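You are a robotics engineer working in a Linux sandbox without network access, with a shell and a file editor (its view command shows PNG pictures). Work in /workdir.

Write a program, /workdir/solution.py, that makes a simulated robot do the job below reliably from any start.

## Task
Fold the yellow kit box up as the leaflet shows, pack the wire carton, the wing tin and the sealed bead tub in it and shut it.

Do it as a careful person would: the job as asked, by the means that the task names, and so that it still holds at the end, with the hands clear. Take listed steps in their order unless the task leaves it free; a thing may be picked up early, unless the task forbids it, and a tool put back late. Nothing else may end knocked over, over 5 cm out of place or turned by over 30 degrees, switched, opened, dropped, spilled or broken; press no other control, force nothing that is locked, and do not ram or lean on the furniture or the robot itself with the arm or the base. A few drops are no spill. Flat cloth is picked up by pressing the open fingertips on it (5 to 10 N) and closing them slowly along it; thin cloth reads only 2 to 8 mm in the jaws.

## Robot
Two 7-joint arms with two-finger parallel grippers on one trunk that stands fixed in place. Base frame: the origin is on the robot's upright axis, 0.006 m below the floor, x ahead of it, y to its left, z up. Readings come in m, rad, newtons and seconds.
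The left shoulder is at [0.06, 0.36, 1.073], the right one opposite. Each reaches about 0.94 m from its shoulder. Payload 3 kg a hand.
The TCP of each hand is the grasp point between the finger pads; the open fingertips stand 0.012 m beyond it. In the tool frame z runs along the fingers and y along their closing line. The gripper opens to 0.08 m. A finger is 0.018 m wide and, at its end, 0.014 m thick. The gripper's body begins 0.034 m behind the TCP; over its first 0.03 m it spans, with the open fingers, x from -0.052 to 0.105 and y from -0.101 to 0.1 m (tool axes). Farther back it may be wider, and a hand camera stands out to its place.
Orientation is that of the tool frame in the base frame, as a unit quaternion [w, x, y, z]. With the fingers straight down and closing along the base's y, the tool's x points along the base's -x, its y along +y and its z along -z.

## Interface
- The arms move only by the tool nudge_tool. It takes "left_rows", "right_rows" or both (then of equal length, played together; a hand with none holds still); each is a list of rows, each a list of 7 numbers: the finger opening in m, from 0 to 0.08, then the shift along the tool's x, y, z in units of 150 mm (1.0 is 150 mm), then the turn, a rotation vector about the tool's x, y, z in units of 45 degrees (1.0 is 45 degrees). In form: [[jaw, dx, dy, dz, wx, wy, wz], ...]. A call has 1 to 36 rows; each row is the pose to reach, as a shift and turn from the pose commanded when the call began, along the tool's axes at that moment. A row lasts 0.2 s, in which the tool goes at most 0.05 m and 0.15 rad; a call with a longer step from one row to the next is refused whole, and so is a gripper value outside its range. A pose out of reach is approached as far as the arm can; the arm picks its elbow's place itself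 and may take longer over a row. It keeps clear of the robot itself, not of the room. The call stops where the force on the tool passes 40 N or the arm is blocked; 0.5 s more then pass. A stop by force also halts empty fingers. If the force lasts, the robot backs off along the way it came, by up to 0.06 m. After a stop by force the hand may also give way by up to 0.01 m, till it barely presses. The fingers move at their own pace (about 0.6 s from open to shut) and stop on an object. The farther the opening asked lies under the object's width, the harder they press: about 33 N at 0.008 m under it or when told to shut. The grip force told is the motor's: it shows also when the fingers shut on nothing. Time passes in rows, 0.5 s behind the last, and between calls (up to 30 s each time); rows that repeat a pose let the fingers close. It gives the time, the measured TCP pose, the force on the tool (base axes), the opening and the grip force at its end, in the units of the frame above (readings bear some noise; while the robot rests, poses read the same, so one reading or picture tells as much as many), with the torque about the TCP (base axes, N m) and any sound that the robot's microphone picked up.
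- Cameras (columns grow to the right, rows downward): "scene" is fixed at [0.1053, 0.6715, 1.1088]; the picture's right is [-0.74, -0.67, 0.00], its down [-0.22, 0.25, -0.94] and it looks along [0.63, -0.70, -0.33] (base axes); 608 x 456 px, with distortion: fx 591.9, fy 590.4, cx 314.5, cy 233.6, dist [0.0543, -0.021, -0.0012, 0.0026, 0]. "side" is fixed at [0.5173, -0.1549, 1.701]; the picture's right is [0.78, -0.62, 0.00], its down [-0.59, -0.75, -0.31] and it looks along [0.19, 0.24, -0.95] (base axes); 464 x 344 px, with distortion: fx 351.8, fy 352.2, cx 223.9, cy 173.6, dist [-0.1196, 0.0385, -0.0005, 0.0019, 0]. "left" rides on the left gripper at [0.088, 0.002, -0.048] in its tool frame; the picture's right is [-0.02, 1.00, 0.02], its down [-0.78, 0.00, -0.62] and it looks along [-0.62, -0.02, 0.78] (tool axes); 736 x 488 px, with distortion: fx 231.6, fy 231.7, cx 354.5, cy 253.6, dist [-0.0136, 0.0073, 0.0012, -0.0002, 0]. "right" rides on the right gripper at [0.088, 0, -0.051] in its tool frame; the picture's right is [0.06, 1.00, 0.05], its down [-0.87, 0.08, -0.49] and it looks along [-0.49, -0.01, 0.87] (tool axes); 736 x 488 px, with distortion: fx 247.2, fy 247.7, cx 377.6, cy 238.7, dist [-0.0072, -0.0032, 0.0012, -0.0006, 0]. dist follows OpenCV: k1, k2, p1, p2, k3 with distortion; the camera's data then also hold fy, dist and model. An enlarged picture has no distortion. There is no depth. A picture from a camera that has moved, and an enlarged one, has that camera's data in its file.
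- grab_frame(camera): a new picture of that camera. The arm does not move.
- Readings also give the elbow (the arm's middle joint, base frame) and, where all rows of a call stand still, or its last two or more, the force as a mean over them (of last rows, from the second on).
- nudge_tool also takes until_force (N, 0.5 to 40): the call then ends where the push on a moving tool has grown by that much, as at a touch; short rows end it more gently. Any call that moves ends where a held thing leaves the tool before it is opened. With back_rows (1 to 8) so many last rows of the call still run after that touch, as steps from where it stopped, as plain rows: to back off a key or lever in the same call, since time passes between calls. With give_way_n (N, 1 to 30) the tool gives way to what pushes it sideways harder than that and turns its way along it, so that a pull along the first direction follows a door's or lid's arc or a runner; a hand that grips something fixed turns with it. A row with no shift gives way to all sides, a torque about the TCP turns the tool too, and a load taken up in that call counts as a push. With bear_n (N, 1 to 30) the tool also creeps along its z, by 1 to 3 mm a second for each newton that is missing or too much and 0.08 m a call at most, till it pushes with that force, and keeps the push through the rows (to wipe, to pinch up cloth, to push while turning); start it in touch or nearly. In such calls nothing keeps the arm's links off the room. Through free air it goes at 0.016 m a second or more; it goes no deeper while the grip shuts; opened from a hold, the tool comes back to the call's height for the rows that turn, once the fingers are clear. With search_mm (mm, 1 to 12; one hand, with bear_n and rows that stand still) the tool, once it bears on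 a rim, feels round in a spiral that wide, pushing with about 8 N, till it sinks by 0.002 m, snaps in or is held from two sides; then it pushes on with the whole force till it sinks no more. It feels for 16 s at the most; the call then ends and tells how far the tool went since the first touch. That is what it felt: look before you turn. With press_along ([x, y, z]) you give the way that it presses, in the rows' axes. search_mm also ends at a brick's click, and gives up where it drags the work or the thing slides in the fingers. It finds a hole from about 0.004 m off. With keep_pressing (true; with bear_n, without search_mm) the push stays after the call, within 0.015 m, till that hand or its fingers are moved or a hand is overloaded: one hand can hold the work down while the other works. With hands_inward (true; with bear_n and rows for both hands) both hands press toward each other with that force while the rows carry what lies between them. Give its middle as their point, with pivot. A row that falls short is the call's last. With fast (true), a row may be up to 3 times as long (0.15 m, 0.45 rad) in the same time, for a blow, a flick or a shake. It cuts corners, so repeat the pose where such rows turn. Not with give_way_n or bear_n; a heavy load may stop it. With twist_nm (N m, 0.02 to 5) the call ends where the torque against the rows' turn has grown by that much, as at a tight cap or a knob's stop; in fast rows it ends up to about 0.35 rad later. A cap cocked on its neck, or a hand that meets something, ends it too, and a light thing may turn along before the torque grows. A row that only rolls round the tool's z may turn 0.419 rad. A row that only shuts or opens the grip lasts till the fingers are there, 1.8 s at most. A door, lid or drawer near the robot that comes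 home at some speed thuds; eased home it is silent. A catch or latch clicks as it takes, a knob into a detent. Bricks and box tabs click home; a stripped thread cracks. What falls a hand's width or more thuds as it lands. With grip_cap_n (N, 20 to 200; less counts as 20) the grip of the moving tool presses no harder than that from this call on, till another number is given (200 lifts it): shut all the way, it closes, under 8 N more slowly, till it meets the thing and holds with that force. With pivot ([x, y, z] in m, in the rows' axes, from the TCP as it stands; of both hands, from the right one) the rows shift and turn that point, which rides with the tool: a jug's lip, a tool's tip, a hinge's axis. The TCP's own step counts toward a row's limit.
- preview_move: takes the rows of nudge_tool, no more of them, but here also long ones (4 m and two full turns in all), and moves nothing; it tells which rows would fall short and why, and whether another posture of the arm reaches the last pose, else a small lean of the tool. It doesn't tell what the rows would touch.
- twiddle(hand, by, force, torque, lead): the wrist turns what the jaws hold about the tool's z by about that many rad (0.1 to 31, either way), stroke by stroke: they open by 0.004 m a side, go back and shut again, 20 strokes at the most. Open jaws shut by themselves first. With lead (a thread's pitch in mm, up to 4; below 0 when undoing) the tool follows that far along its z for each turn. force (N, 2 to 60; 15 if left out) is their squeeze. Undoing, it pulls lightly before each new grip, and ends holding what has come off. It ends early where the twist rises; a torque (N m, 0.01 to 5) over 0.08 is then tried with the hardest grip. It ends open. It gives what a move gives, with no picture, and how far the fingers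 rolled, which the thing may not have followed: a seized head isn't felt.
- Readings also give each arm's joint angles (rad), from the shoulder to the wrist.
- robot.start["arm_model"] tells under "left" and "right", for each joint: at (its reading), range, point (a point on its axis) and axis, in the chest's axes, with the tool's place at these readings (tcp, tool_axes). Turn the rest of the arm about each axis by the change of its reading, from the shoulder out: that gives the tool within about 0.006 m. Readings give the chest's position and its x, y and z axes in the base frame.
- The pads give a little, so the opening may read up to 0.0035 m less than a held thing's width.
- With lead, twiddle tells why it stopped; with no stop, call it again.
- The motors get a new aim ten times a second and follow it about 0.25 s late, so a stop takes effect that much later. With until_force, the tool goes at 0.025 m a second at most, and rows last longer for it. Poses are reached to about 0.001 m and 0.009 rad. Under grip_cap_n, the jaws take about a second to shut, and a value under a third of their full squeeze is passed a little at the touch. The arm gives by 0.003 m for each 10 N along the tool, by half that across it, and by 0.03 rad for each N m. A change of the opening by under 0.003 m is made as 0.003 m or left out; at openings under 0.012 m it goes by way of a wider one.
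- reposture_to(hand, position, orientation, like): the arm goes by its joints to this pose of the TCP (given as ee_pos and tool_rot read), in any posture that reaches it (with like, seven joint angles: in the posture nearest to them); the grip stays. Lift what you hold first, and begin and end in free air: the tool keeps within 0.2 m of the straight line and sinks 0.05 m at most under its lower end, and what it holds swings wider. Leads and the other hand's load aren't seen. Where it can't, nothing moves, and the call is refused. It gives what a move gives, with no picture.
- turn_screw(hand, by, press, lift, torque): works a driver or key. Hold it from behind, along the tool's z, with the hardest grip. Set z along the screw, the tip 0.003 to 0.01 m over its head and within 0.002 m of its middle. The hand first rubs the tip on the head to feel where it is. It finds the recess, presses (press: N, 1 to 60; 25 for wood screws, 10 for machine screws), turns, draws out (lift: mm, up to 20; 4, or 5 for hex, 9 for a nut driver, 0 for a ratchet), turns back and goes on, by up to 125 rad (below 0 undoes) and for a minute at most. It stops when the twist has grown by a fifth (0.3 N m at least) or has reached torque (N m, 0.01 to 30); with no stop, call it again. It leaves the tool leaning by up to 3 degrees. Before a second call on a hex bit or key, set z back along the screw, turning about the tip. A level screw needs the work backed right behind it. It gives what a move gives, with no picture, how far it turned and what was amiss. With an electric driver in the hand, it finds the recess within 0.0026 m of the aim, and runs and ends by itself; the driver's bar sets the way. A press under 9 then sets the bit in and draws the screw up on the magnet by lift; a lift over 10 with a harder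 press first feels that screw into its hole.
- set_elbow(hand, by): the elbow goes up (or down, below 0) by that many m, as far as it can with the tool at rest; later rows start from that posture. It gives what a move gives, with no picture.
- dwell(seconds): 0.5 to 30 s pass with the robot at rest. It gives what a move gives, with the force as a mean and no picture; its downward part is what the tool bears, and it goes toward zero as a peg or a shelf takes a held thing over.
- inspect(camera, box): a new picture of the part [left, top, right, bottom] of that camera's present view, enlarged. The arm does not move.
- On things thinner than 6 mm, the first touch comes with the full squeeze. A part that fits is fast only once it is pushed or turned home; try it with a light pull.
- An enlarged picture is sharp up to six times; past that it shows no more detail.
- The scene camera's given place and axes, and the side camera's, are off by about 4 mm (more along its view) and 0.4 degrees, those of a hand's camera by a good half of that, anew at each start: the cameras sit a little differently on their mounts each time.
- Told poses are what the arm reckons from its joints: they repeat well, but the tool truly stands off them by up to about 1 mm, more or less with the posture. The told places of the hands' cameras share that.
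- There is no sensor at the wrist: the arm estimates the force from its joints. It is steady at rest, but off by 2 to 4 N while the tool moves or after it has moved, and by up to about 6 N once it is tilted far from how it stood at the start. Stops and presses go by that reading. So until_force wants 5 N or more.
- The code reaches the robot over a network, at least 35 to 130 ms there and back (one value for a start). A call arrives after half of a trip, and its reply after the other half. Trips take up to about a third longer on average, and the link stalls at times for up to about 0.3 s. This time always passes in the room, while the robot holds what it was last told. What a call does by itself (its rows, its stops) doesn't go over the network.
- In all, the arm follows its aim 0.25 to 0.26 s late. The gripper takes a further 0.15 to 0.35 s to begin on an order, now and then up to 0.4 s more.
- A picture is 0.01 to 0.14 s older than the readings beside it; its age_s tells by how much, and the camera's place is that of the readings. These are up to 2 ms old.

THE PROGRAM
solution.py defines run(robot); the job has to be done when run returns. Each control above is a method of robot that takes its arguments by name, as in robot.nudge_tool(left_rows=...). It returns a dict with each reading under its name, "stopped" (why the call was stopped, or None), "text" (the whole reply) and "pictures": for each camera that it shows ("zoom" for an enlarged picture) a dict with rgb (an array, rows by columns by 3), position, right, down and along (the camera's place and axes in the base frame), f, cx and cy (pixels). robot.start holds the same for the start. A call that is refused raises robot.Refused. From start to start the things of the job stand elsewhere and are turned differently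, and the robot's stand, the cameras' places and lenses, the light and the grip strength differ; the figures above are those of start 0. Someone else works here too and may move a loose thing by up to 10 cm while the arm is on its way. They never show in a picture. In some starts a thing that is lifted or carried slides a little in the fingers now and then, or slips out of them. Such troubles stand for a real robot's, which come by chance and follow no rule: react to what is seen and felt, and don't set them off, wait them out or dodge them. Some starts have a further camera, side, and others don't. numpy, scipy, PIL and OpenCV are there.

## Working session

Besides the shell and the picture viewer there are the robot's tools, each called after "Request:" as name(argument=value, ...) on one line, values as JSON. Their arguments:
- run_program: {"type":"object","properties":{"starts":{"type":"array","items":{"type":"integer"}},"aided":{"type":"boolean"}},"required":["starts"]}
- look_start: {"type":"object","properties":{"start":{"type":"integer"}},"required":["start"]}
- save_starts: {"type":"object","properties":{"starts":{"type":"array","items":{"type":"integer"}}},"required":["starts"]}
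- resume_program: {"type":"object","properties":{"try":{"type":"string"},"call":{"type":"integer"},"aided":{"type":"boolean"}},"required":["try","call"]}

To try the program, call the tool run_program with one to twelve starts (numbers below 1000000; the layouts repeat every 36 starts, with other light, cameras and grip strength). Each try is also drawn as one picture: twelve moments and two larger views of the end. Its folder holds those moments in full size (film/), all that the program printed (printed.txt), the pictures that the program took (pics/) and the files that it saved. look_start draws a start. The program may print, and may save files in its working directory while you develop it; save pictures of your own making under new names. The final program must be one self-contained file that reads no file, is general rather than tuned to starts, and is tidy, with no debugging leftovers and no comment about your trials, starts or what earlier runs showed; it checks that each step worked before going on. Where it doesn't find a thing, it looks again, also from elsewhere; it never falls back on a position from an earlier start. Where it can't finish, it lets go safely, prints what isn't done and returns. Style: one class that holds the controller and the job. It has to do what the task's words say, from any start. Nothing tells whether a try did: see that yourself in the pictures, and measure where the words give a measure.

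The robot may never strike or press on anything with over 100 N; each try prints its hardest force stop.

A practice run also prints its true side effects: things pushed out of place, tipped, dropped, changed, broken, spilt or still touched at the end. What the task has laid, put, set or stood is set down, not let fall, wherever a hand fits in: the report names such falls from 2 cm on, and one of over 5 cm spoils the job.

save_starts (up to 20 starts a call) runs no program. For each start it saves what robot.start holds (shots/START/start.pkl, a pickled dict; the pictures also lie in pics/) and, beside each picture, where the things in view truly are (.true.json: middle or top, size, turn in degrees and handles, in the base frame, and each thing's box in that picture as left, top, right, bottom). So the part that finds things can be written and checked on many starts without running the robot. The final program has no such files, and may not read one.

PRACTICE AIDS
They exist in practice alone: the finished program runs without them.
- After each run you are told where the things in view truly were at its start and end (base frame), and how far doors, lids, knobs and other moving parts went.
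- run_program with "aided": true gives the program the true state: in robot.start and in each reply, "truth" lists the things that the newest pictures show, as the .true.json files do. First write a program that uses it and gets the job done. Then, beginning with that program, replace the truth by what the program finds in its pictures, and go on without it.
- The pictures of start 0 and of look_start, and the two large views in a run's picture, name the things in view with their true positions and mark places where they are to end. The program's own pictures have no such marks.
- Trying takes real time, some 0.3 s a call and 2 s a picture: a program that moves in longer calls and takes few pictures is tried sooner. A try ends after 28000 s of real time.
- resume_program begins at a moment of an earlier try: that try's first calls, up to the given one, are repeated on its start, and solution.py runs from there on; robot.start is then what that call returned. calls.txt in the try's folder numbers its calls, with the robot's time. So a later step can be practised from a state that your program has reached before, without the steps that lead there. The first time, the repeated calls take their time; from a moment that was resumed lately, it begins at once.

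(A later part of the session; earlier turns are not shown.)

View /workdir/runs/002_start0/pics/001_zoom.png

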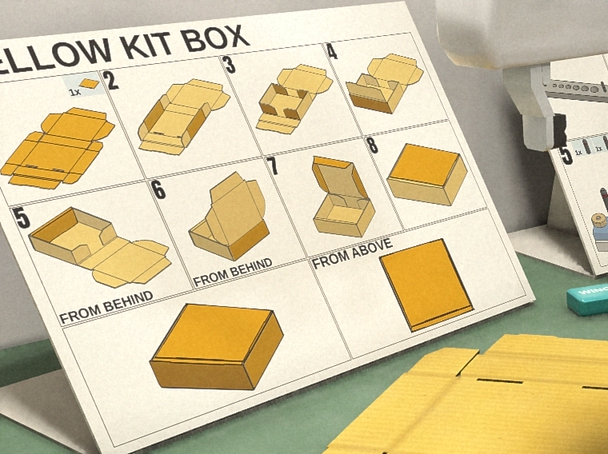

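View /workdir/runs/002_start0/pics/007_zoom.png

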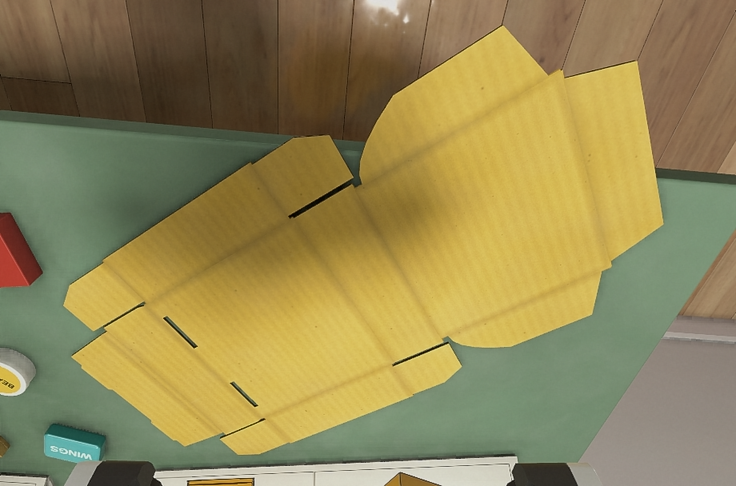

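View /workdir/runs/002_start0/film.png

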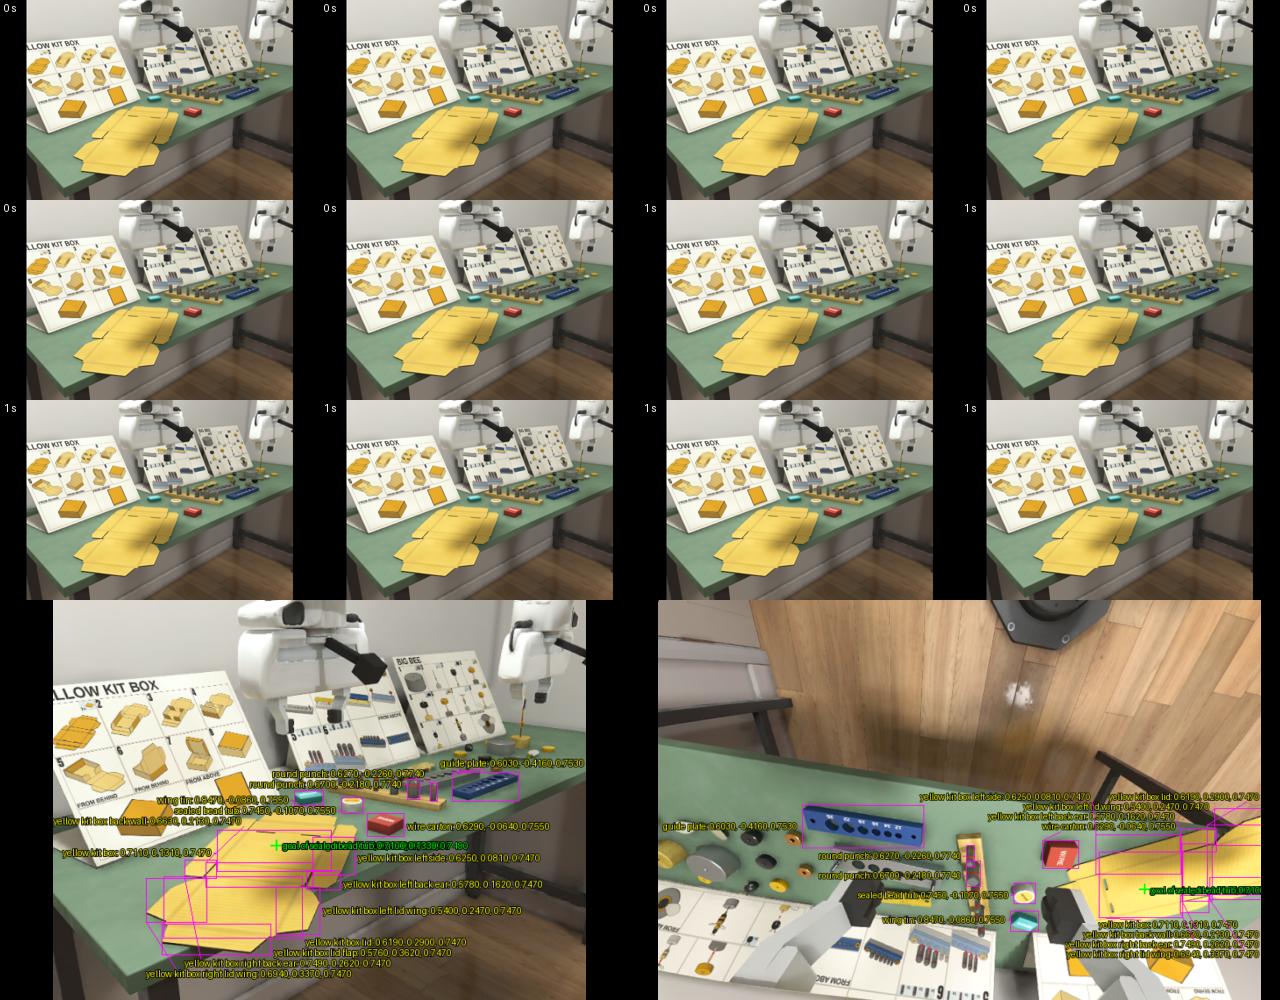

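```bash
cd /workdir; cat > solution.py <<'E'
def run(robot):
    for c in [(30,150),(88,138),(140,128),(188,122),(50,197),(115,182),(170,172),(210,162),(105,250),(205,215)]:
        robot.inspect(camera="scene", box=[max(0,c[0]-40),c[1]-30,c[0]+40,c[1]+30])
E
python3 - <<'E'
import pickle,glob,json,numpy as np
from PIL import Image
ims=[]
for s in range(20):
    d=pickle.load(open(f'shots/{s}/start.pkl','rb'))
    th={}
    for f in glob.glob(f'shots/{s}/pics/*.true.json'):
        for t in json.load(open(f))['things']: th[t['name']]=t
    b=th['yellow kit box']
    print(s,list(d['pictures']),b['centre'],b['size'],b['yaw'],th.get('yellow kit box inside',{}).get('size'),[ (th[n]['centre'][:2],th[n]['size'],th[n]['yaw']) for n in ['wire carton','wing tin','sealed bead tub'] if n in th])
    print('   ',d['left_ee_pos'],d['right_ee_pos'],d['chest position'],[ (k,v['rgb'].shape[:2],np.round(v['position'],2).tolist()) for k,v in d['pictures'].items()])
    ims.append(Image.fromarray(d['pictures']['scene']['rgb']).resize((456,342)))
for k in range(2):
    M=Image.new('RGB',(456*4,342*3))
    for i,im in enumerate(ims[k*12:k*12+12]): M.paste(im,(456*(i%4),342*(i//4)))
    M.save(f'pics/scenes{k}.png')
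E
```

```text
0 ['scene', 'right', 'left', 'side'] [0.711, 0.131, 0.747] [0.153, 0.143, 0.003] 30.0 [0.126, 0.106] [([0.629, -0.064], [0.048, 0.048, 0.019], 3.0), ([0.847, -0.086], [0.053, 0.037, 0.018], -113.0), ([0.745, -0.107], [0.042, 0.042, 0.019], -141.0)]
    [0.5716, 0.1879, 0.9915] [0.4574, -0.2341, 0.9789] [-0.0001, -0.0, 1.073] [('scene', (456, 608), [0.11, 0.67, 1.11]), ('right', (488, 736), [0.37, -0.23, 1.03]), ('left', (488, 736), [0.48, 0.19, 1.04]), ('side', (344, 464), [0.52, -0.15, 1.7])]
1 ['scene', 'right', 'left', 'side'] [0.721, 0.296, 0.743] [0.153, 0.143, 0.003] -4.0 [0.126, 0.106] [([0.768, 0.046], [0.048, 0.048, 0.018], -94.0), ([0.652, 0.069], [0.048, 0.033, 0.017], 55.0), ([0.643, -0.022], [0.044, 0.044, 0.021], 75.0)]
    [0.4835, 0.3459, 1.0835] [0.5397, -0.0884, 0.9769] [0.0001, -0.0, 1.073] [('scene', (456, 608), [0.28, -0.52, 1.1]), ('right', (488, 736), [0.45, -0.09, 1.03]), ('left', (488, 736), [0.39, 0.35, 1.14]), ('side', (344, 464), [0.48, 0.2, 1.77])]
2 ['scene', 'right', 'left', 'side'] [0.691, -0.034, 0.744] [0.153, 0.143, 0.003] -5.0 [0.126, 0.106] [([0.772, -0.261], [0.045, 0.045, 0.019], -17.0), ([0.693, -0.245], [0.053, 0.037, 0.018], -92.0), ([0.607, -0.247], [0.041, 0.041, 0.019], -4.0)]
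    [0.5065, 0.116, 1.061] [0.4642, -0.298, 1.0151] [0.0001, -0.0002, 1.073] [('scene', (456, 608), [0.24, -1.1, 1.1]), ('right', (488, 736), [0.37, -0.3, 1.07]), ('left', (488, 736), [0.42, 0.12, 1.11]), ('side', (344, 464), [0.48, -0.16, 1.7])]
3 ['scene', 'right', 'left', 'side'] [0.677, 0.138, 0.745] [0.153, 0.143, 0.003] 31.0 [0.126, 0.106] [([0.755, -0.138], [0.046, 0.046, 0.018], 71.0), ([0.616, -0.046], [0.055, 0.038, 0.017], 16.0), ([0.658, -0.123], [0.043, 0.043, 0.019], -164.0)]
    [0.4796, 0.2456, 0.9761] [0.6345, -0.2289, 1.0453] [0.0001, -0.0001, 1.0731] [('scene', (456, 608), [0.41, 0.81, 1.24]), ('right', (488, 736), [0.55, -0.23, 1.1]), ('left', (488, 736), [0.39, 0.25, 1.03]), ('side', (344, 464), [0.47, -0.15, 1.68])]
4 ['scene', 'right', 'left', 'side'] [0.712, 0.112, 0.746] [0.153, 0.143, 0.003] 26.0 [0.126, 0.106] [([0.738, -0.16], [0.046, 0.046, 0.019], -65.0), ([0.862, -0.097], [0.054, 0.037, 0.017], -153.0), ([0.613, -0.128], [0.039, 0.039, 0.022], -113.0)]
    [0.6125, 0.2326, 1.0124] [0.5742, -0.3228, 1.0652] [0.0001, -0.0001, 1.073] [('scene', (456, 608), [0.48, -0.77, 1.13]), ('right', (488, 736), [0.49, -0.32, 1.12]), ('left', (488, 736), [0.53, 0.23, 1.06]), ('side', (344, 464), [0.5, -0.18, 1.73])]
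5 ['scene', 'right', 'left', 'side'] [0.653, 0.149, 0.739] [0.153, 0.143, 0.003] 12.0 [0.126, 0.106] [([0.735, -0.094], [0.046, 0.046, 0.018], 13.0), ([0.598, -0.074], [0.053, 0.037, 0.016], 166.0), ([0.807, -0.101], [0.044, 0.044, 0.019], 13.0)]
    [0.5657, 0.2845, 1.0021] [0.5289, -0.2085, 1.0182] [-0.0002, -0.0, 1.0729] [('scene', (456, 608), [0.55, -1.02, 1.15]), ('right', (488, 736), [0.43, -0.21, 1.07]), ('left', (488, 736), [0.48, 0.28, 1.06]), ('side', (344, 464), [0.44, -0.1, 1.68])]
6 ['scene', 'right', 'left', 'side'] [0.679, 0.296, 0.751] [0.153, 0.143, 0.003] -2.0 [0.126, 0.106] [([0.65, 0.067], [0.048, 0.048, 0.019], 67.0), ([0.794, 0.005], [0.052, 0.036, 0.016], -20.0), ([0.735, 0.095], [0.042, 0.042, 0.02], 111.0)]
    [0.5134, 0.4403, 0.9936] [0.5117, -0.0951, 1.0238] [0.0, 0.0, 1.0728] [('scene', (456, 608), [0.19, -0.48, 1.1]), ('right', (488, 736), [0.43, -0.09, 1.08]), ('left', (488, 736), [0.42, 0.44, 1.05]), ('side', (344, 464), [0.39, 0.0, 1.72])]
7 ['scene', 'right', 'left', 'side'] [0.724, 0.073, 0.733] [0.153, 0.143, 0.003] 9.0 [0.126, 0.106] [([0.694, -0.166], [0.046, 0.046, 0.018], 124.0), ([0.602, -0.154], [0.048, 0.033, 0.016], 43.0), ([0.566, -0.049], [0.043, 0.043, 0.019], 20.0)]
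    [0.5725, 0.2611, 1.05] [0.582, -0.2403, 0.9857] [0.0001, -0.0, 1.0732] [('scene', (456, 608), [0.15, 0.74, 1.12]), ('right', (488, 736), [0.49, -0.24, 1.04]), ('left', (488, 736), [0.49, 0.26, 1.1]), ('side', (344, 464), [0.29, -0.02, 1.67])]
8 ['scene', 'right', 'left', 'side'] [0.691, 0.188, 0.747] [0.153, 0.143, 0.003] 166.0 [0.126, 0.106] [([0.778, -0.137], [0.049, 0.049, 0.019], 2.0), ([0.65, -0.162], [0.054, 0.037, 0.018], 170.0), ([0.904, -0.153], [0.044, 0.044, 0.019], -55.0)]
    [0.5378, 0.1842, 1.0218] [0.5346, -0.194, 1.0152] [-0.0, 0.0001, 1.0729] [('scene', (456, 608), [0.28, 0.81, 1.07]), ('right', (488, 736), [0.45, -0.2, 1.07]), ('left', (488, 736), [0.45, 0.19, 1.07]), ('side', (344, 464), [0.51, -0.02, 1.73])]
9 ['scene', 'right', 'left', 'side'] [0.67, 0.113, 0.744] [0.153, 0.143, 0.003] 28.0 [0.126, 0.106] [([0.778, -0.162], [0.044, 0.044, 0.018], -167.0), ([0.572, -0.126], [0.055, 0.038, 0.017], -108.0), ([0.71, -0.147], [0.04, 0.04, 0.022], 173.0)]
    [0.6025, 0.2396, 1.0012] [0.5908, -0.2757, 1.043] [-0.0, 0.0001, 1.0731] [('scene', (456, 608), [0.15, -1.03, 1.21]), ('right', (488, 736), [0.5, -0.28, 1.1]), ('left', (488, 736), [0.52, 0.24, 1.05]), ('side', (344, 464), [0.28, -0.01, 2.09])]
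10 ['scene', 'right', 'left', 'side'] [0.68, 0.112, 0.736] [0.153, 0.143, 0.003] -1.0 [0.126, 0.106] [([0.808, -0.057], [0.048, 0.048, 0.019], -169.0), ([0.708, -0.164], [0.056, 0.038, 0.018], 136.0), ([0.6, -0.116], [0.045, 0.045, 0.021], -11.0)]
    [0.6231, 0.1952, 0.9784] [0.5822, -0.3348, 1.0055] [-0.0, -0.0, 1.0728] [('scene', (456, 608), [0.12, -0.6, 1.25]), ('right', (488, 736), [0.49, -0.33, 1.06]), ('left', (488, 736), [0.54, 0.2, 1.03]), ('side', (344, 464), [0.46, -0.27, 1.72])]
11 ['scene', 'right', 'left', 'side'] [0.707, 0.1, 0.747] [0.153, 0.143, 0.003] 5.0 [0.126, 0.106] [([0.788, -0.16], [0.044, 0.044, 0.018], 170.0), ([0.584, -0.142], [0.054, 0.037, 0.018], 83.0), ([0.717, -0.126], [0.04, 0.04, 0.02], 153.0)]
    [0.4901, 0.1567, 1.0596] [0.5047, -0.1946, 1.0532] [-0.0002, 0.0, 1.073] [('scene', (456, 608), [0.5, -0.69, 1.16]), ('right', (488, 736), [0.41, -0.2, 1.1]), ('left', (488, 736), [0.4, 0.15, 1.11]), ('side', (344, 464), [0.44, -0.19, 1.68])]
12 ['scene', 'right', 'left', 'side'] [0.701, 0.07, 0.743] [0.153, 0.143, 0.003] 21.0 [0.126, 0.106] [([0.639, -0.14], [0.049, 0.049, 0.018], 105.0), ([0.695, -0.225], [0.054, 0.038, 0.016], 57.0), ([0.831, -0.208], [0.045, 0.045, 0.02], 134.0)]
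    [0.616, 0.1179, 1.0079] [0.5449, -0.2448, 0.9933] [0.0001, 0.0002, 1.073] [('scene', (456, 608), [0.33, 0.77, 1.11]), ('right', (488, 736), [0.46, -0.24, 1.05]), ('left', (488, 736), [0.52, 0.12, 1.06]), ('side', (344, 464), [0.83, -0.21, 1.68])]
13 ['scene', 'right', 'left', 'side'] [0.716, 0.117, 0.746] [0.153, 0.143, 0.003] -2.0 [0.126, 0.106] [([0.7, -0.094], [0.044, 0.044, 0.017], -11.0), ([0.632, -0.085], [0.054, 0.038, 0.016], 69.0), ([0.567, -0.045], [0.039, 0.039, 0.019], 80.0)]
    [0.5871, 0.2287, 1.0379] [0.5821, -0.2948, 1.015] [0.0001, -0.0, 1.073] [('scene', (456, 608), [0.63, 0.92, 1.22]), ('right', (488, 736), [0.49, -0.3, 1.07]), ('left', (488, 736), [0.5, 0.23, 1.09]), ('side', (344, 464), [0.97, 0.05, 1.76])]
14 ['scene', 'right', 'left', 'side'] [0.725, 0.122, 0.741] [0.153, 0.143, 0.003] -6.0 [0.126, 0.106] [([0.566, -0.061], [0.047, 0.047, 0.019], 166.0), ([0.706, -0.162], [0.056, 0.039, 0.018], -88.0), ([0.632, -0.086], [0.04, 0.04, 0.02], 163.0)]
    [0.5111, 0.1922, 1.0441] [0.4668, -0.2454, 0.9983] [0.0001, -0.0001, 1.0729] [('scene', (456, 608), [0.12, -0.63, 1.05]), ('right', (488, 736), [0.38, -0.25, 1.05]), ('left', (488, 736), [0.42, 0.19, 1.1]), ('side', (344, 464), [0.42, -0.07, 1.75])]
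15 ['scene', 'right', 'left', 'side'] [0.709, 0.189, 0.735] [0.153, 0.143, 0.003] 10.0 [0.126, 0.106] [([0.742, -0.027], [0.047, 0.047, 0.019], -109.0), ([0.835, -0.024], [0.056, 0.039, 0.018], 77.0), ([0.622, -0.038], [0.044, 0.044, 0.021], -22.0)]
    [0.4598, 0.3138, 0.9715] [0.5832, -0.1736, 0.9949] [-0.0002, -0.0001, 1.0729] [('scene', (456, 608), [0.25, 0.87, 1.07]), ('right', (488, 736), [0.49, -0.17, 1.05]), ('left', (488, 736), [0.37, 0.31, 1.03]), ('side', (344, 464), [0.42, 0.26, 1.71])]
16 ['scene', 'right', 'left', 'side'] [0.682, 0.075, 0.747] [0.153, 0.143, 0.003] -1.0 [0.126, 0.106] [([0.741, -0.137], [0.046, 0.046, 0.018], 63.0), ([0.661, -0.159], [0.056, 0.038, 0.016], 122.0), ([0.562, -0.139], [0.042, 0.042, 0.021], 136.0)]
    [0.493, 0.2241, 0.9866] [0.5931, -0.3455, 1.0075] [0.0001, -0.0002, 1.0729] [('scene', (456, 608), [0.24, -0.8, 1.12]), ('right', (488, 736), [0.51, -0.34, 1.06]), ('left', (488, 736), [0.41, 0.23, 1.04]), ('side', (344, 464), [0.4, -0.06, 1.8])]
17 ['scene', 'right', 'left', 'side'] [0.735, 0.202, 0.75] [0.153, 0.143, 0.003] 12.0 [0.126, 0.106] [([0.83, -0.07], [0.046, 0.046, 0.019], 96.0), ([0.7, -0.063], [0.053, 0.037, 0.017], -176.0), ([0.602, -0.049], [0.042, 0.042, 0.02], 102.0)]
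    [0.509, 0.3236, 0.9995] [0.5353, -0.1572, 1.0416] [-0.0001, 0.0002, 1.073] [('scene', (456, 608), [0.45, 0.96, 1.13]), ('right', (488, 736), [0.44, -0.16, 1.1]), ('left', (488, 736), [0.42, 0.33, 1.05]), ('side', (344, 464), [0.51, -0.08, 1.72])]
18 ['scene', 'right', 'left', 'side'] [0.677, -0.111, 0.737] [0.153, 0.143, 0.003] 12.0 [0.126, 0.106] [([0.822, -0.301], [0.043, 0.043, 0.018], 165.0), ([0.548, -0.238], [0.055, 0.038, 0.017], -90.0), ([0.751, -0.293], [0.041, 0.041, 0.019], -23.0)]
    [0.5978, 0.0204, 1.0272] [0.4661, -0.4343, 1.0177] [0.0001, 0.0001, 1.073] [('scene', (456, 608), [0.32, 0.63, 1.18]), ('right', (488, 736), [0.37, -0.44, 1.07]), ('left', (488, 736), [0.51, 0.01, 1.08]), ('side', (344, 464), [0.39, -0.38, 1.7])]
19 ['scene', 'right', 'left', 'side'] [0.718, 0.16, 0.746] [0.153, 0.143, 0.003] 13.0 [0.126, 0.106] [([0.673, -0.134], [0.047, 0.047, 0.019], -178.0), ([0.773, -0.107], [0.05, 0.035, 0.016], 165.0), ([0.648, -0.053], [0.041, 0.041, 0.019], -70.0)]
    [0.5953, 0.3366, 1.0423] [0.6319, -0.2569, 1.0121] [-0.0, -0.0002, 1.0731] [('scene', (456, 608), [0.33, -0.65, 1.21]), ('right', (488, 736), [0.54, -0.26, 1.06]), ('left', (488, 736), [0.5, 0.33, 1.09]), ('side', (344, 464), [0.39, -0.06, 1.72])]
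```

Request:
run_program(starts=[0], aided=true)

```text
start 0: the program ran to its end; ended at 1 s after 10 calls; force stops 0; side effects: none; picture: runs/003_start0/film.png
truly, at the start (base frame, m): yellow kit box middle [0.711, 0.131, 0.747], turned 30.0 degrees; wire carton middle [0.629, -0.064, 0.755], turned 3.0 degrees; yellow kit box inside top [0.71, 0.133, 0.749], turned 30.0 degrees; wing tin middle [0.847, -0.086, 0.755], turned -113.0 degrees; sealed bead tub middle [0.745, -0.107, 0.755], turned -141.0 degrees; yellow kit box left back ear middle [0.578, 0.162, 0.747], turned to 0.0 degrees (shut 90.0, open 0.0); yellow kit box left lid wing middle [0.54, 0.247, 0.747], turned to 0.0 degrees (shut 90.0, open 0.0); yellow kit box back wall middle [0.663, 0.213, 0.747], turned to -0.0 degrees (shut 90.0, open 0.0); round punch middle [0.627, -0.226, 0.774], turned -80.0 degrees; yellow kit box lid middle [0.619, 0.29, 0.747], turned to -0.0 degrees (shut 90.0, open 0.0); yellow kit box left side middle [0.625, 0.081, 0.747], turned to 0.0 degrees (shut 90.0, open 0.0); round punch middle [0.67, -0.218, 0.774], turned -80.0 degrees; yellow kit box lid flap middle [0.576, 0.362, 0.747], turned to 0.0 degrees (shut 90.0, open 0.0); yellow kit box right back ear middle [0.749, 0.262, 0.747], turned to 0.0 degrees (shut 90.0, open 0.0); yellow kit box right lid wing middle [0.694, 0.337, 0.747], turned to 0.0 degrees (shut 90.0, open 0.0); guide plate middle [0.603, -0.416, 0.753], turned -96.0 degrees
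truly, at the end (base frame, m): yellow kit box middle [0.711, 0.131, 0.747], turned 30.0 degrees; wire carton middle [0.629, -0.064, 0.755], turned 3.0 degrees; yellow kit box inside top [0.71, 0.133, 0.749], turned 30.0 degrees; wing tin middle [0.847, -0.086, 0.755], turned -113.0 degrees; sealed bead tub middle [0.745, -0.107, 0.755], turned -141.0 degrees; yellow kit box left back ear middle [0.578, 0.162, 0.747], turned to 0.0 degrees (shut 90.0, open 0.0); yellow kit box left lid wing middle [0.54, 0.247, 0.747], turned to 0.0 degrees (shut 90.0, open 0.0); yellow kit box back wall middle [0.663, 0.213, 0.747], turned to -0.0 degrees (shut 90.0, open 0.0); round punch middle [0.627, -0.226, 0.774], turned -80.0 degrees; yellow kit box lid middle [0.619, 0.29, 0.747], turned to -0.0 degrees (shut 90.0, open 0.0); yellow kit box left side middle [0.625, 0.081, 0.747], turned to 0.0 degrees (shut 90.0, open 0.0); round punch middle [0.67, -0.218, 0.774], turned -80.0 degrees; yellow kit box lid flap middle [0.576, 0.362, 0.747], turned to 0.0 degrees (shut 90.0, open 0.0); yellow kit box right back ear middle [0.749, 0.262, 0.747], turned to 0.0 degrees (shut 90.0, open 0.0); yellow kit box right lid wing middle [0.694, 0.337, 0.747], turned to 0.0 degrees (shut 90.0, open 0.0); guide plate middle [0.603, -0.416, 0.753], turned -96.0 degrees
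truly, parts that move: yellow kit box left back ear turns from 90 (shut) to 0 (open) degrees: 0 at the start, 0 to 0 on the way, 0 at the end; yellow kit box left lid wing turns from 90 (shut) to 0 (open) degrees: 0 at the start, 0 to 0 on the way, 0 at the end; yellow kit box back wall turns from 90 (shut) to 0 (open) degrees: -0 at the start, -0 to -0 on the way, -0 at the end; yellow kit box lid turns from 90 (shut) to 0 (open) degrees: -0 at the start, -0 to -0 on the way, -0 at the end; yellow kit box left side turns from 90 (shut) to 0 (open) degrees: 0 at the start, 0 to 0 on the way, 0 at the end; yellow kit box lid flap turns from 90 (shut) to 0 (open) degrees: 0 at the start, 0 to 0 on the way, 0 at the end; yellow kit box right back ear turns from 90 (shut) to 0 (open) degrees: 0 at the start, 0 to 0 on the way, 0 at the end; yellow kit box right lid wing turns from 90 (shut) to 0 (open) degrees: 0 at the start, 0 to 0 on the way, 0 at the end
```

View /workdir/pics/scenes0.png

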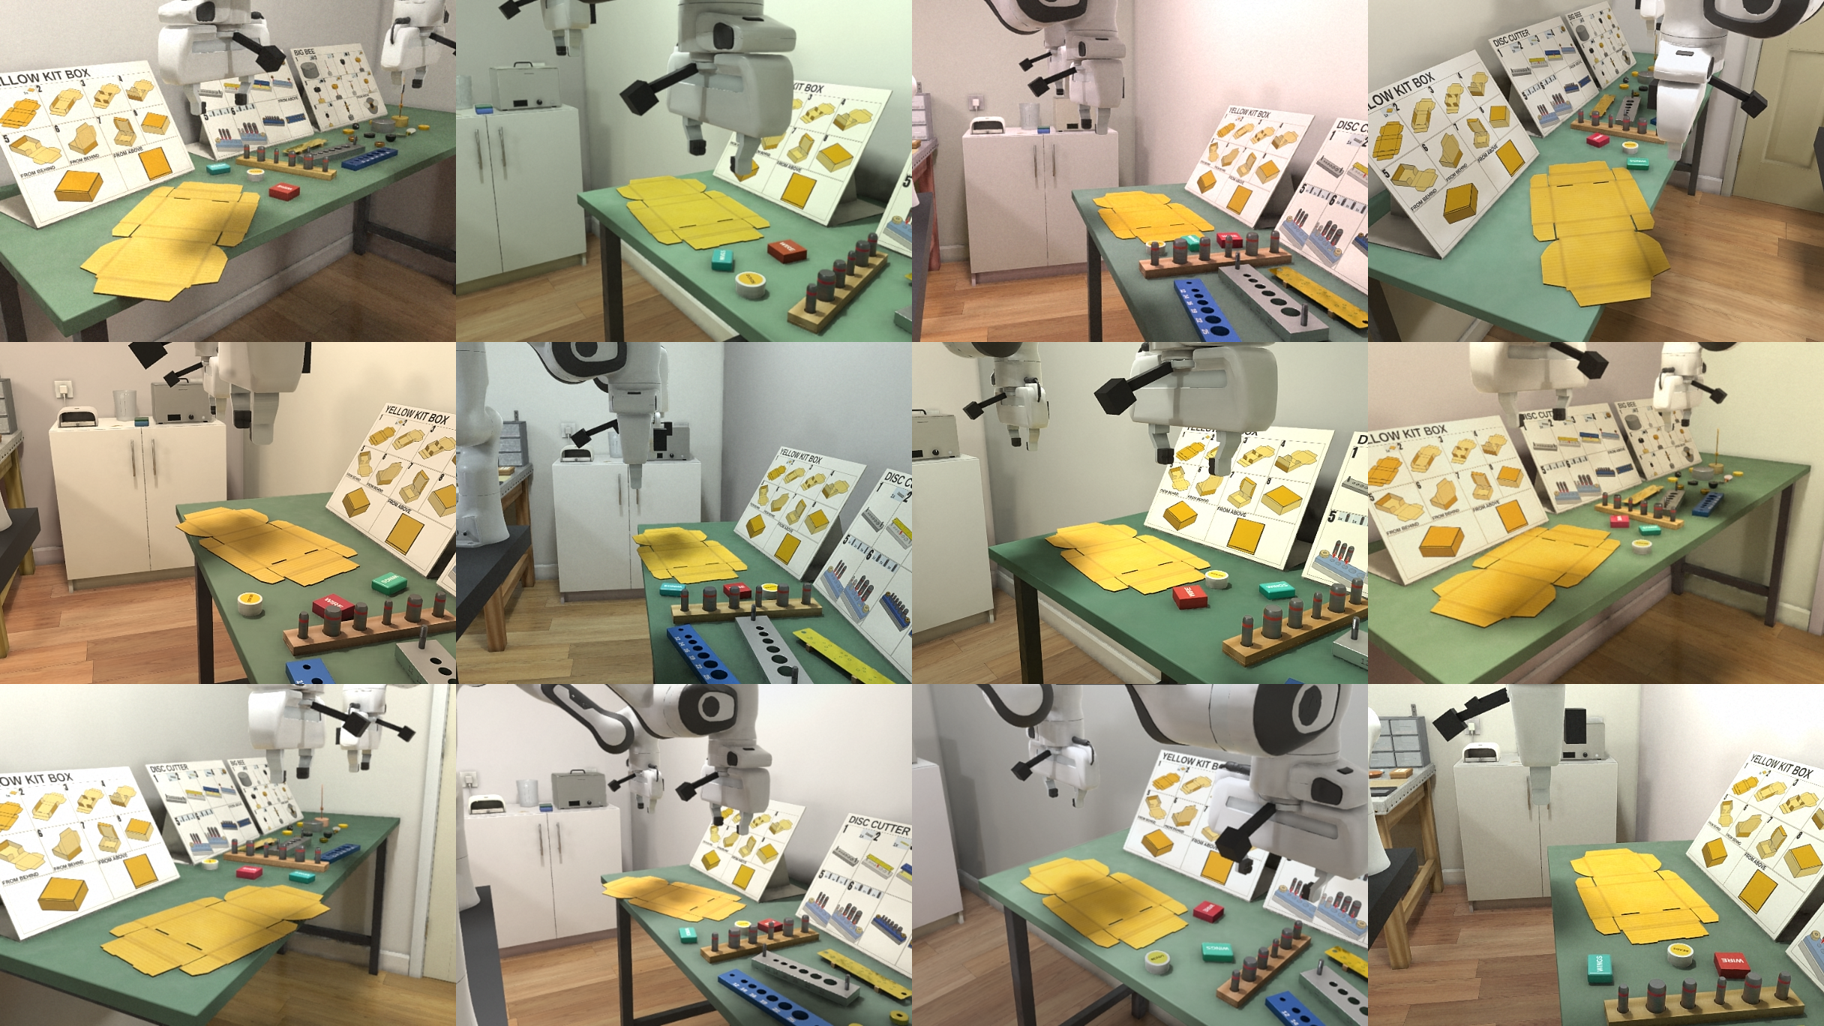

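```bash
cd /workdir; python3 - <<'E'
from PIL import Image
M=Image.new('RGB',(608*3,454*3))
for i in range(9):
    M.paste(Image.open(f'runs/003_start0/pics/{i+1:03d}_zoom.png'),(608*(i%3),454*(i//3)))
M.save('pics/leaflet.png')
E
python3 - <<'E'
import json,glob,numpy as np
allp={}
for s in range(20):
    th={}
    for f in glob.glob(f'/workdir/shots/{s}/pics/*.true.json'):
        for t in json.load(open(f))['things']: th[t['name']]=t
    b=th['yellow kit box']; c=np.array(b['centre']); 
    far=[t for n,t in th.items() if n in('yellow kit box lid','yellow kit box lid flap')]
    a=np.radians(b['yaw'])
    if far:
        d=np.array(far[-1]['centre'])-c; a=np.arctan2(-d[0],d[1])
    R=np.array([[np.cos(a),np.sin(a),0],[-np.sin(a),np.cos(a),0],[0,0,1]])
    for n,t in th.items():
        e=allp.setdefault(n,[])
        if n.startswith('yellow') and 'pivot' in t:
            e.append(np.r_[R@(t['centre']-c),R@(t['pivot']-c),R@t['axis'],R@(t.get('handles',[c])[0]-c),t['shut_open'],t['now']])
for n,e in allp.items():
    print(n,len(e)); 
    if e: print('   ',np.round(np.mean(e,0),4).tolist(), np.round(np.std(e,0)[:5],4))
E
```

```text
yellow kit box 0
wire carton 0
yellow kit box inside 0
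wing tin 0
sealed bead tub 0
yellow kit box left back ear 17
    [-0.0986, 0.0939, 0.0, -0.0996, 0.0685, 0.0, 1.0, -0.001, 0.0, -0.0896, 0.113, 0.0, 90.0, 0.0, 0.0] [0.0004 0.0004 0.     0.0004 0.0005]
yellow kit box left lid wing 17
    [-0.0886, 0.1862, 0.0, -0.0717, 0.1836, 0.0, 0.0009, 1.0005, 0.0, -0.1006, 0.1965, 0.0, 90.0, 0.0, 0.0] [0.0005 0.0005 0.     0.0004 0.0005]
yellow kit box back wall 12
    [0.0001, 0.0943, 0.0, -0.0001, 0.0717, 0.0, 1.0, -0.0001, 0.0, 0.0, 0.0, 0.0, 90.0, 0.0, 0.0] [0.0003 0.0004 0.     0.0003 0.0003]
round punch 0
yellow kit box lid 13
    [0.0001, 0.1833, 0.0, 0.0001, 0.1167, 0.0, 0.9998, 0.0004, 0.0, 0.0, 0.0, 0.0, 90.0, 0.0, 0.0] [0.0003 0.0004 0.     0.0004 0.0004]
yellow kit box left side 16
    [-0.0992, 0.0002, 0.0, -0.0763, 0.0003, 0.0, 0.0008, 1.0002, 0.0, 0.0, 0.0, 0.0, 90.0, 0.0, 0.0] [0.0004 0.0005 0.     0.0004 0.0005]
yellow kit box lid flap 10
    [-0.0001, 0.2678, 0.0, -0.0001, 0.2497, 0.0, 1.0003, 0.0002, 0.0, 0.0001, 0.2787, 0.0, 90.0, 0.0, 0.0] [0.0002 0.0004 0.     0.0005 0.0003]
yellow kit box right back ear 8
    [0.0991, 0.0938, 0.0, 0.1, 0.0683, 0.0, 0.9991, 0.0004, 0.0, 0.0947, 0.1126, 0.0, 90.0, 0.0, 0.0] [0.0004 0.0003 0.     0.0004 0.0004]
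yellow kit box right lid wing 6
    [0.089, 0.1861, 0.0, 0.0723, 0.1837, 0.0, 0.001, -0.9993, 0.0, 0.1009, 0.1964, 0.0, 90.0, 0.0, 0.0] [0.0003 0.0003 0.     0.0003 0.0002]
guide plate 0
punch stand 0
yellow kit box inner wall 2
    [-0.0011, -0.1455, 0.0, -0.0008, -0.1235, 0.0, -1.0032, 0.0013, 0.0, -0.001, -0.1596, 0.0, 90.0, 0.0, 0.0] [0.0002 0.0001 0.     0.0004 0.0001]
yellow kit box left front ear 6
    [-0.0994, -0.0963, 0.0, -0.1, -0.0677, 0.0, -1.0009, 0.002, 0.0, -0.0902, -0.1187, 0.0, 90.0, 0.0, 0.0] [0.0007 0.0005 0.     0.0006 0.0007]
cutter die 0
yellow kit box right side 3
    [0.0993, -0.0003, 0.0, 0.0769, 0.0001, 0.0, 0.0013, -0.9989, 0.0, 0.0, 0.0, 0.0, 90.0, 0.0, 0.0] [0.0003 0.0003 0.     0.0004 0.0002]
yellow kit box right front ear 1
    [0.0991, -0.0976, 0.0, 0.1, -0.0685, 0.0, -0.9992, -0.0064, 0.0, 0.0953, -0.1192, 0.0, 90.0, 0.0, 0.0] [0. 0. 0. 0. 0.]
yellow kit box front wall 1
    [0.0004, -0.0948, 0.0, -0.0002, -0.0723, 0.0, -0.9992, -0.0064, 0.0, 0.0, 0.0, 0.0, 90.0, 0.0, 0.0] [0. 0. 0. 0. 0.]
```

View /workdir/pics/leaflet.png

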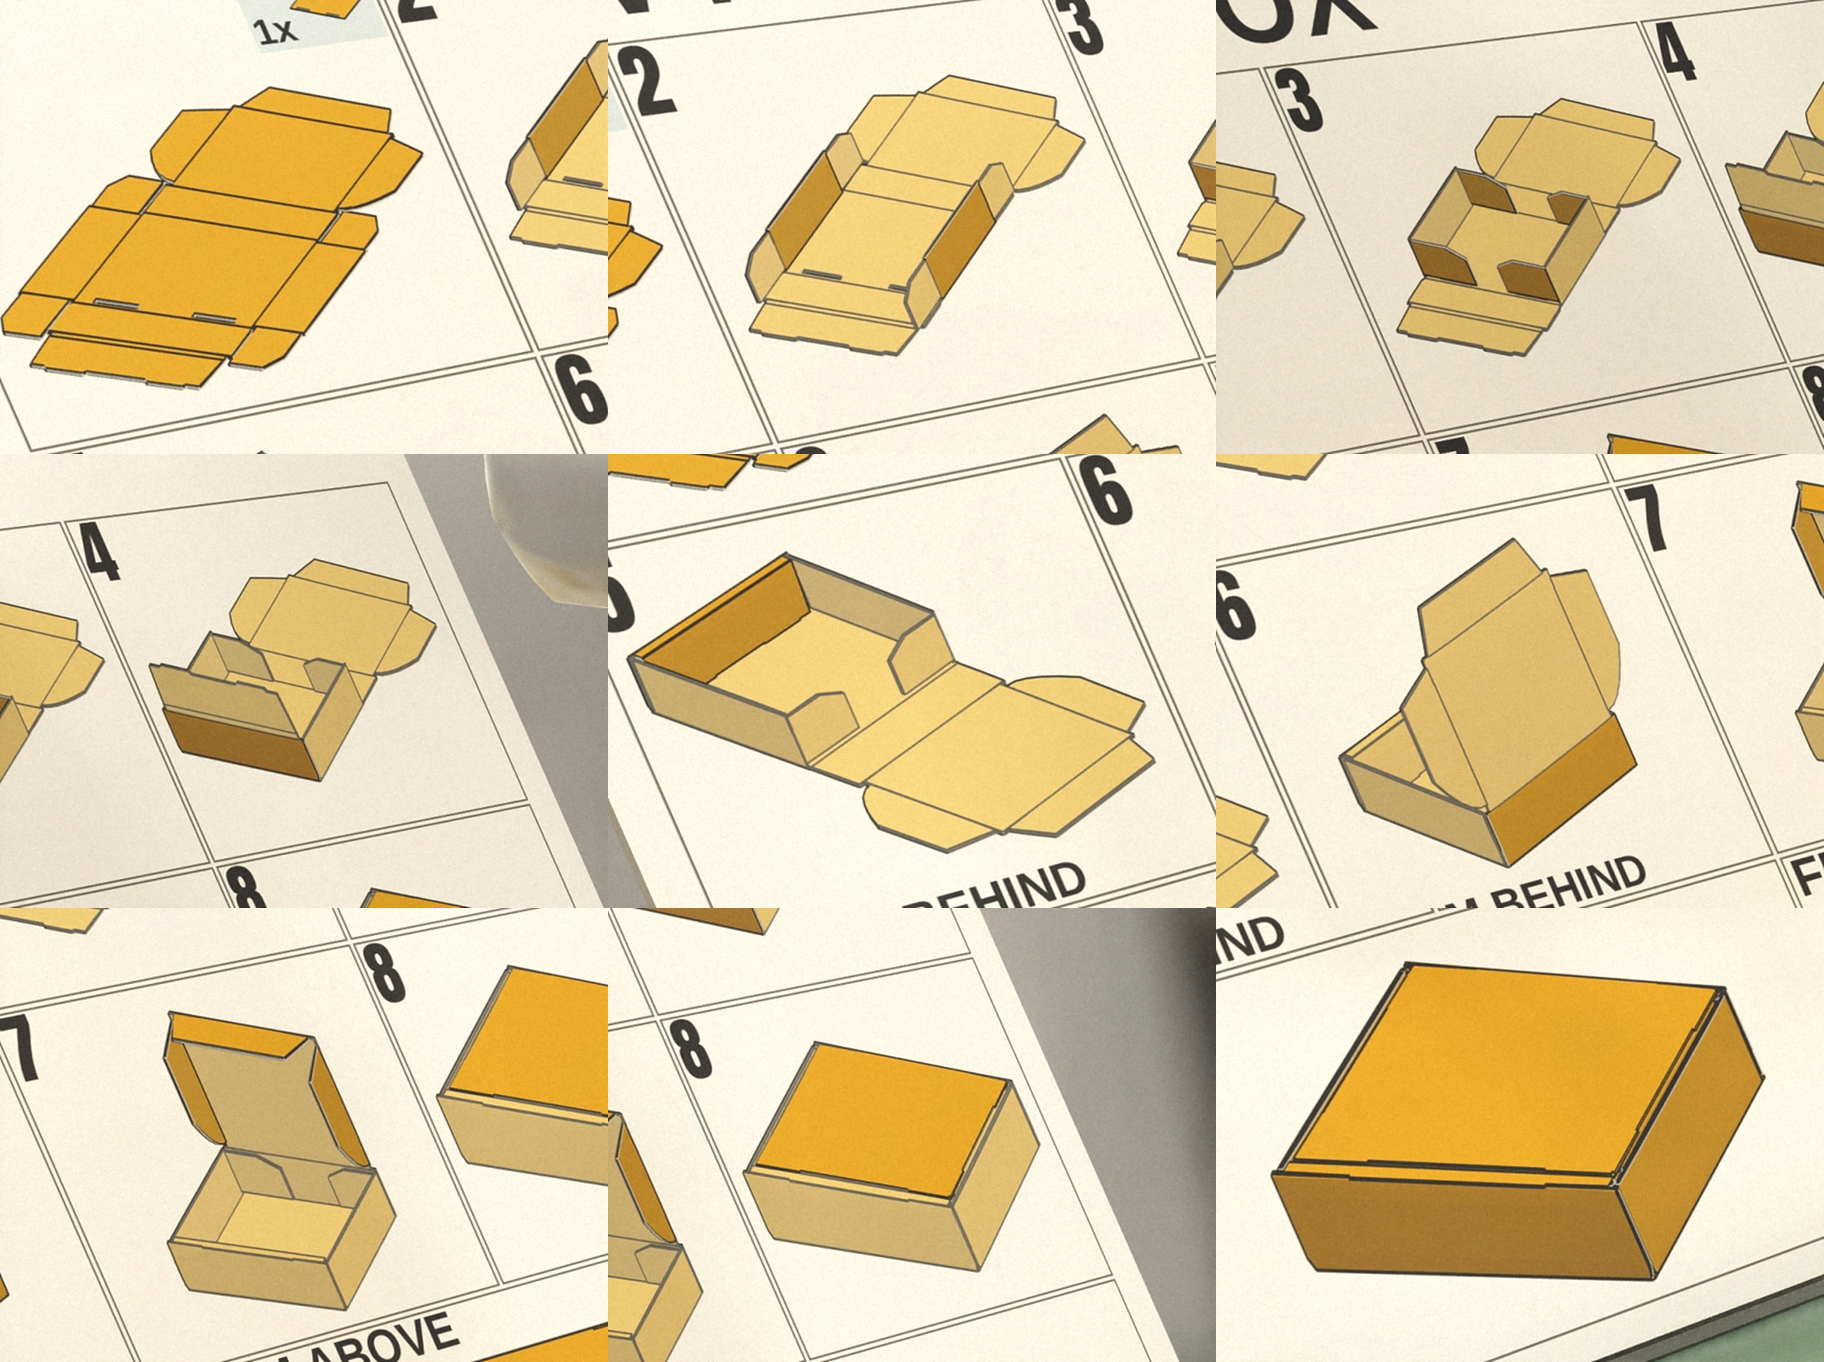

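```bash
cd /workdir; pip list 2>/dev/null | head -30; which gcc g++ cc; mkdir -p dev; cat > dev/lib0.py <<'E'
import numpy as np, time
from scipy.spatial.transform import Rotation as Rot
A=np.array
np.set_printoptions(precision=4,suppress=True,linewidth=200)
def Rz(a): return Rot.from_euler('z',a,degrees=True).as_matrix()
def Ry(a): return Rot.from_euler('y',a,degrees=True).as_matrix()
def Rx(a): return Rot.from_euler('x',a,degrees=True).as_matrix()
DOWN=np.diag([-1.,1,-1])
class B:
    def __init__(s,robot):
        s.r=robot; s.last=robot.start; s.cmd={}; s.truth={}
        s.take(robot.start)
        for h in('left','right'):
            s.sync(h); 
        s.jaw={h:min(.08,max(0,s.last[h+'_opening'])) for h in('left','right')}
    def take(s,r):
        if 'left_ee_pos' in r: s.last=r
        for t in r.get('truth',[]) or []: s.truth[t['name']]=t
        return r
    def meas(s,h):
        q=s.last[h+'_tool_rot']; return A(s.last[h+'_ee_pos'],float),Rot.from_quat([q[1],q[2],q[3],q[0]]).as_matrix()
    def sync(s,h): s.cmd[h]=s.meas(h)
    def move(s,left=None,right=None,step=.03,turn=.14,say=False,**kw):
        W={h:w for h,w in(('left',left),('right',right)) if w}
        n=len(next(iter(W.values()))); P={h:[] for h in W}
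        cur={h:(*s.cmd[h],s.jaw[h]) for h in W}
        for i in range(n):
            k=1
            for h in W:
                p,R,j=W[h][i]
                k=max(k,int(np.ceil(np.linalg.norm(p-cur[h][0])/step)),int(np.ceil(Rot.from_matrix(cur[h][1].T@R).magnitude()/turn)))
            for h in W:
                p,R,j=W[h][i]; p0,R0,j0=cur[h]; rv=Rot.from_matrix(R0.T@R).as_rotvec()
                if j is None: j=j0
                for u in np.arange(1,k+1)/k: P[h].append((p0+u*(A(p)-p0),R0@Rot.from_rotvec(rv*u).as_matrix(),j))
                cur[h]=(A(p),R,j)
        N=len(next(iter(P.values())))
        for a in range(0,N,36):
            args={}
            for h in W:
                p0,R0=s.cmd[h]
                args[h+'_rows']=[[float(j),*map(float,R0.T@(p-p0)/.15),*map(float,Rot.from_matrix(R0.T@R).as_rotvec()/(np.pi/4))] for p,R,j in P[h][a:a+36]]
            r=s.take(s.r.nudge_tool(**args,**kw))
            for h in W:
                p,R,j=P[h][min(N,a+36)-1]; s.cmd[h]=(p,R); s.jaw[h]=j
                e=s.meas(h)[0]-p
                print(f"  t={r['time']:.1f} {h} err={np.round(e*1000,1)} rot={np.degrees(Rot.from_matrix(R.T@s.meas(h)[1]).magnitude()):.1f} F={r[h+'_contact_force']} open={r[h+'_opening']} stop={r['stopped']}",s.extra(r))
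                if r['stopped'] or 'bear_n' in kw or np.linalg.norm(e)>.012: s.sync(h)
            if say: print(r['text'],list(r.get('pictures',{})),r.keys())
            if r['stopped']: break
        return r
    def extra(s,r):
        return [l for l in r['text'].split('\n') if not l.startswith(('left_','right_','chest','time'))]
    def ang(s,cam=None):
        if cam: r=s.take(s.r.grab_frame(camera=cam))
        else: r=s.last
        T=r.get('truth') or []
        print('ANG',{t['name'][15:]:t['now'] for t in T if 'now' in t},[(t['centre'],t['yaw'],t['tilt']) for t in T if t['name']=='yellow kit box'])
E
cat > dev/e1.py <<'E'
def run(robot):
    b=B(robot); t=b.truth['yellow kit box']; c=A(t['centre']); Q=Rz(30.2)
    W=lambda x,y,z: c+Q@A([x,y,z-.001])
    t0=time.time()
    R=Q@Ry(38)@DOWN
    for y in (-.06,.06,.18):
        p=W(0,y,.26)-R@A([.088,0,-.048])
        b.move(left=[(p,R,.08)],say=(y<0))
        print(time.time()-t0)
        r=robot.inspect(camera='left',box=[150,120,560,390])
        print(time.time()-t0, r.keys())
    b.ang('left')
    # look at the fingers
    b.move(left=[(A([.55,.1,.95]),DOWN,0.0)],right=[(A([.55,-.12,1.0]),Rz(90)@Ry(-55)@DOWN,.08)],say=True)
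    b.ang('right')
    def zoom(cam,p,w):
        r=robot.grab_frame(camera=cam)['pictures'][cam]; d=p-r['position']; z=d@r['along']; u=r['cx']+r['f']*(d@r['right'])/z; v=r['cy']+r['f']*(d@r['down'])/z
        robot.inspect(camera=cam,box=[int(u-w*1.5),int(v-w),int(u+w*1.5),int(v+w)])
    zoom('right',A([.55,.1,.97]),50)
    b.move(left=[(A([.55,.1,.95]),Rz(-90)@DOWN,0.0)])
    zoom('right',A([.55,.1,.97]),50)
    b.move(left=[(A([.55,.1,.95]),Rz(-90)@DOWN,0.04)])
    zoom('right',A([.55,.1,.97]),50)
E
cat dev/lib0.py dev/e1.py > solution.py
```

```text
which: no gcc in (/usr/local/sbin:/usr/local/bin:/usr/sbin:/usr/bin:/sbin:/bin)
which: no g++ in (/usr/local/sbin:/usr/local/bin:/usr/sbin:/usr/bin:/sbin:/bin)
which: no cc in (/usr/local/sbin:/usr/local/bin:/usr/sbin:/usr/bin:/sbin:/bin)
```

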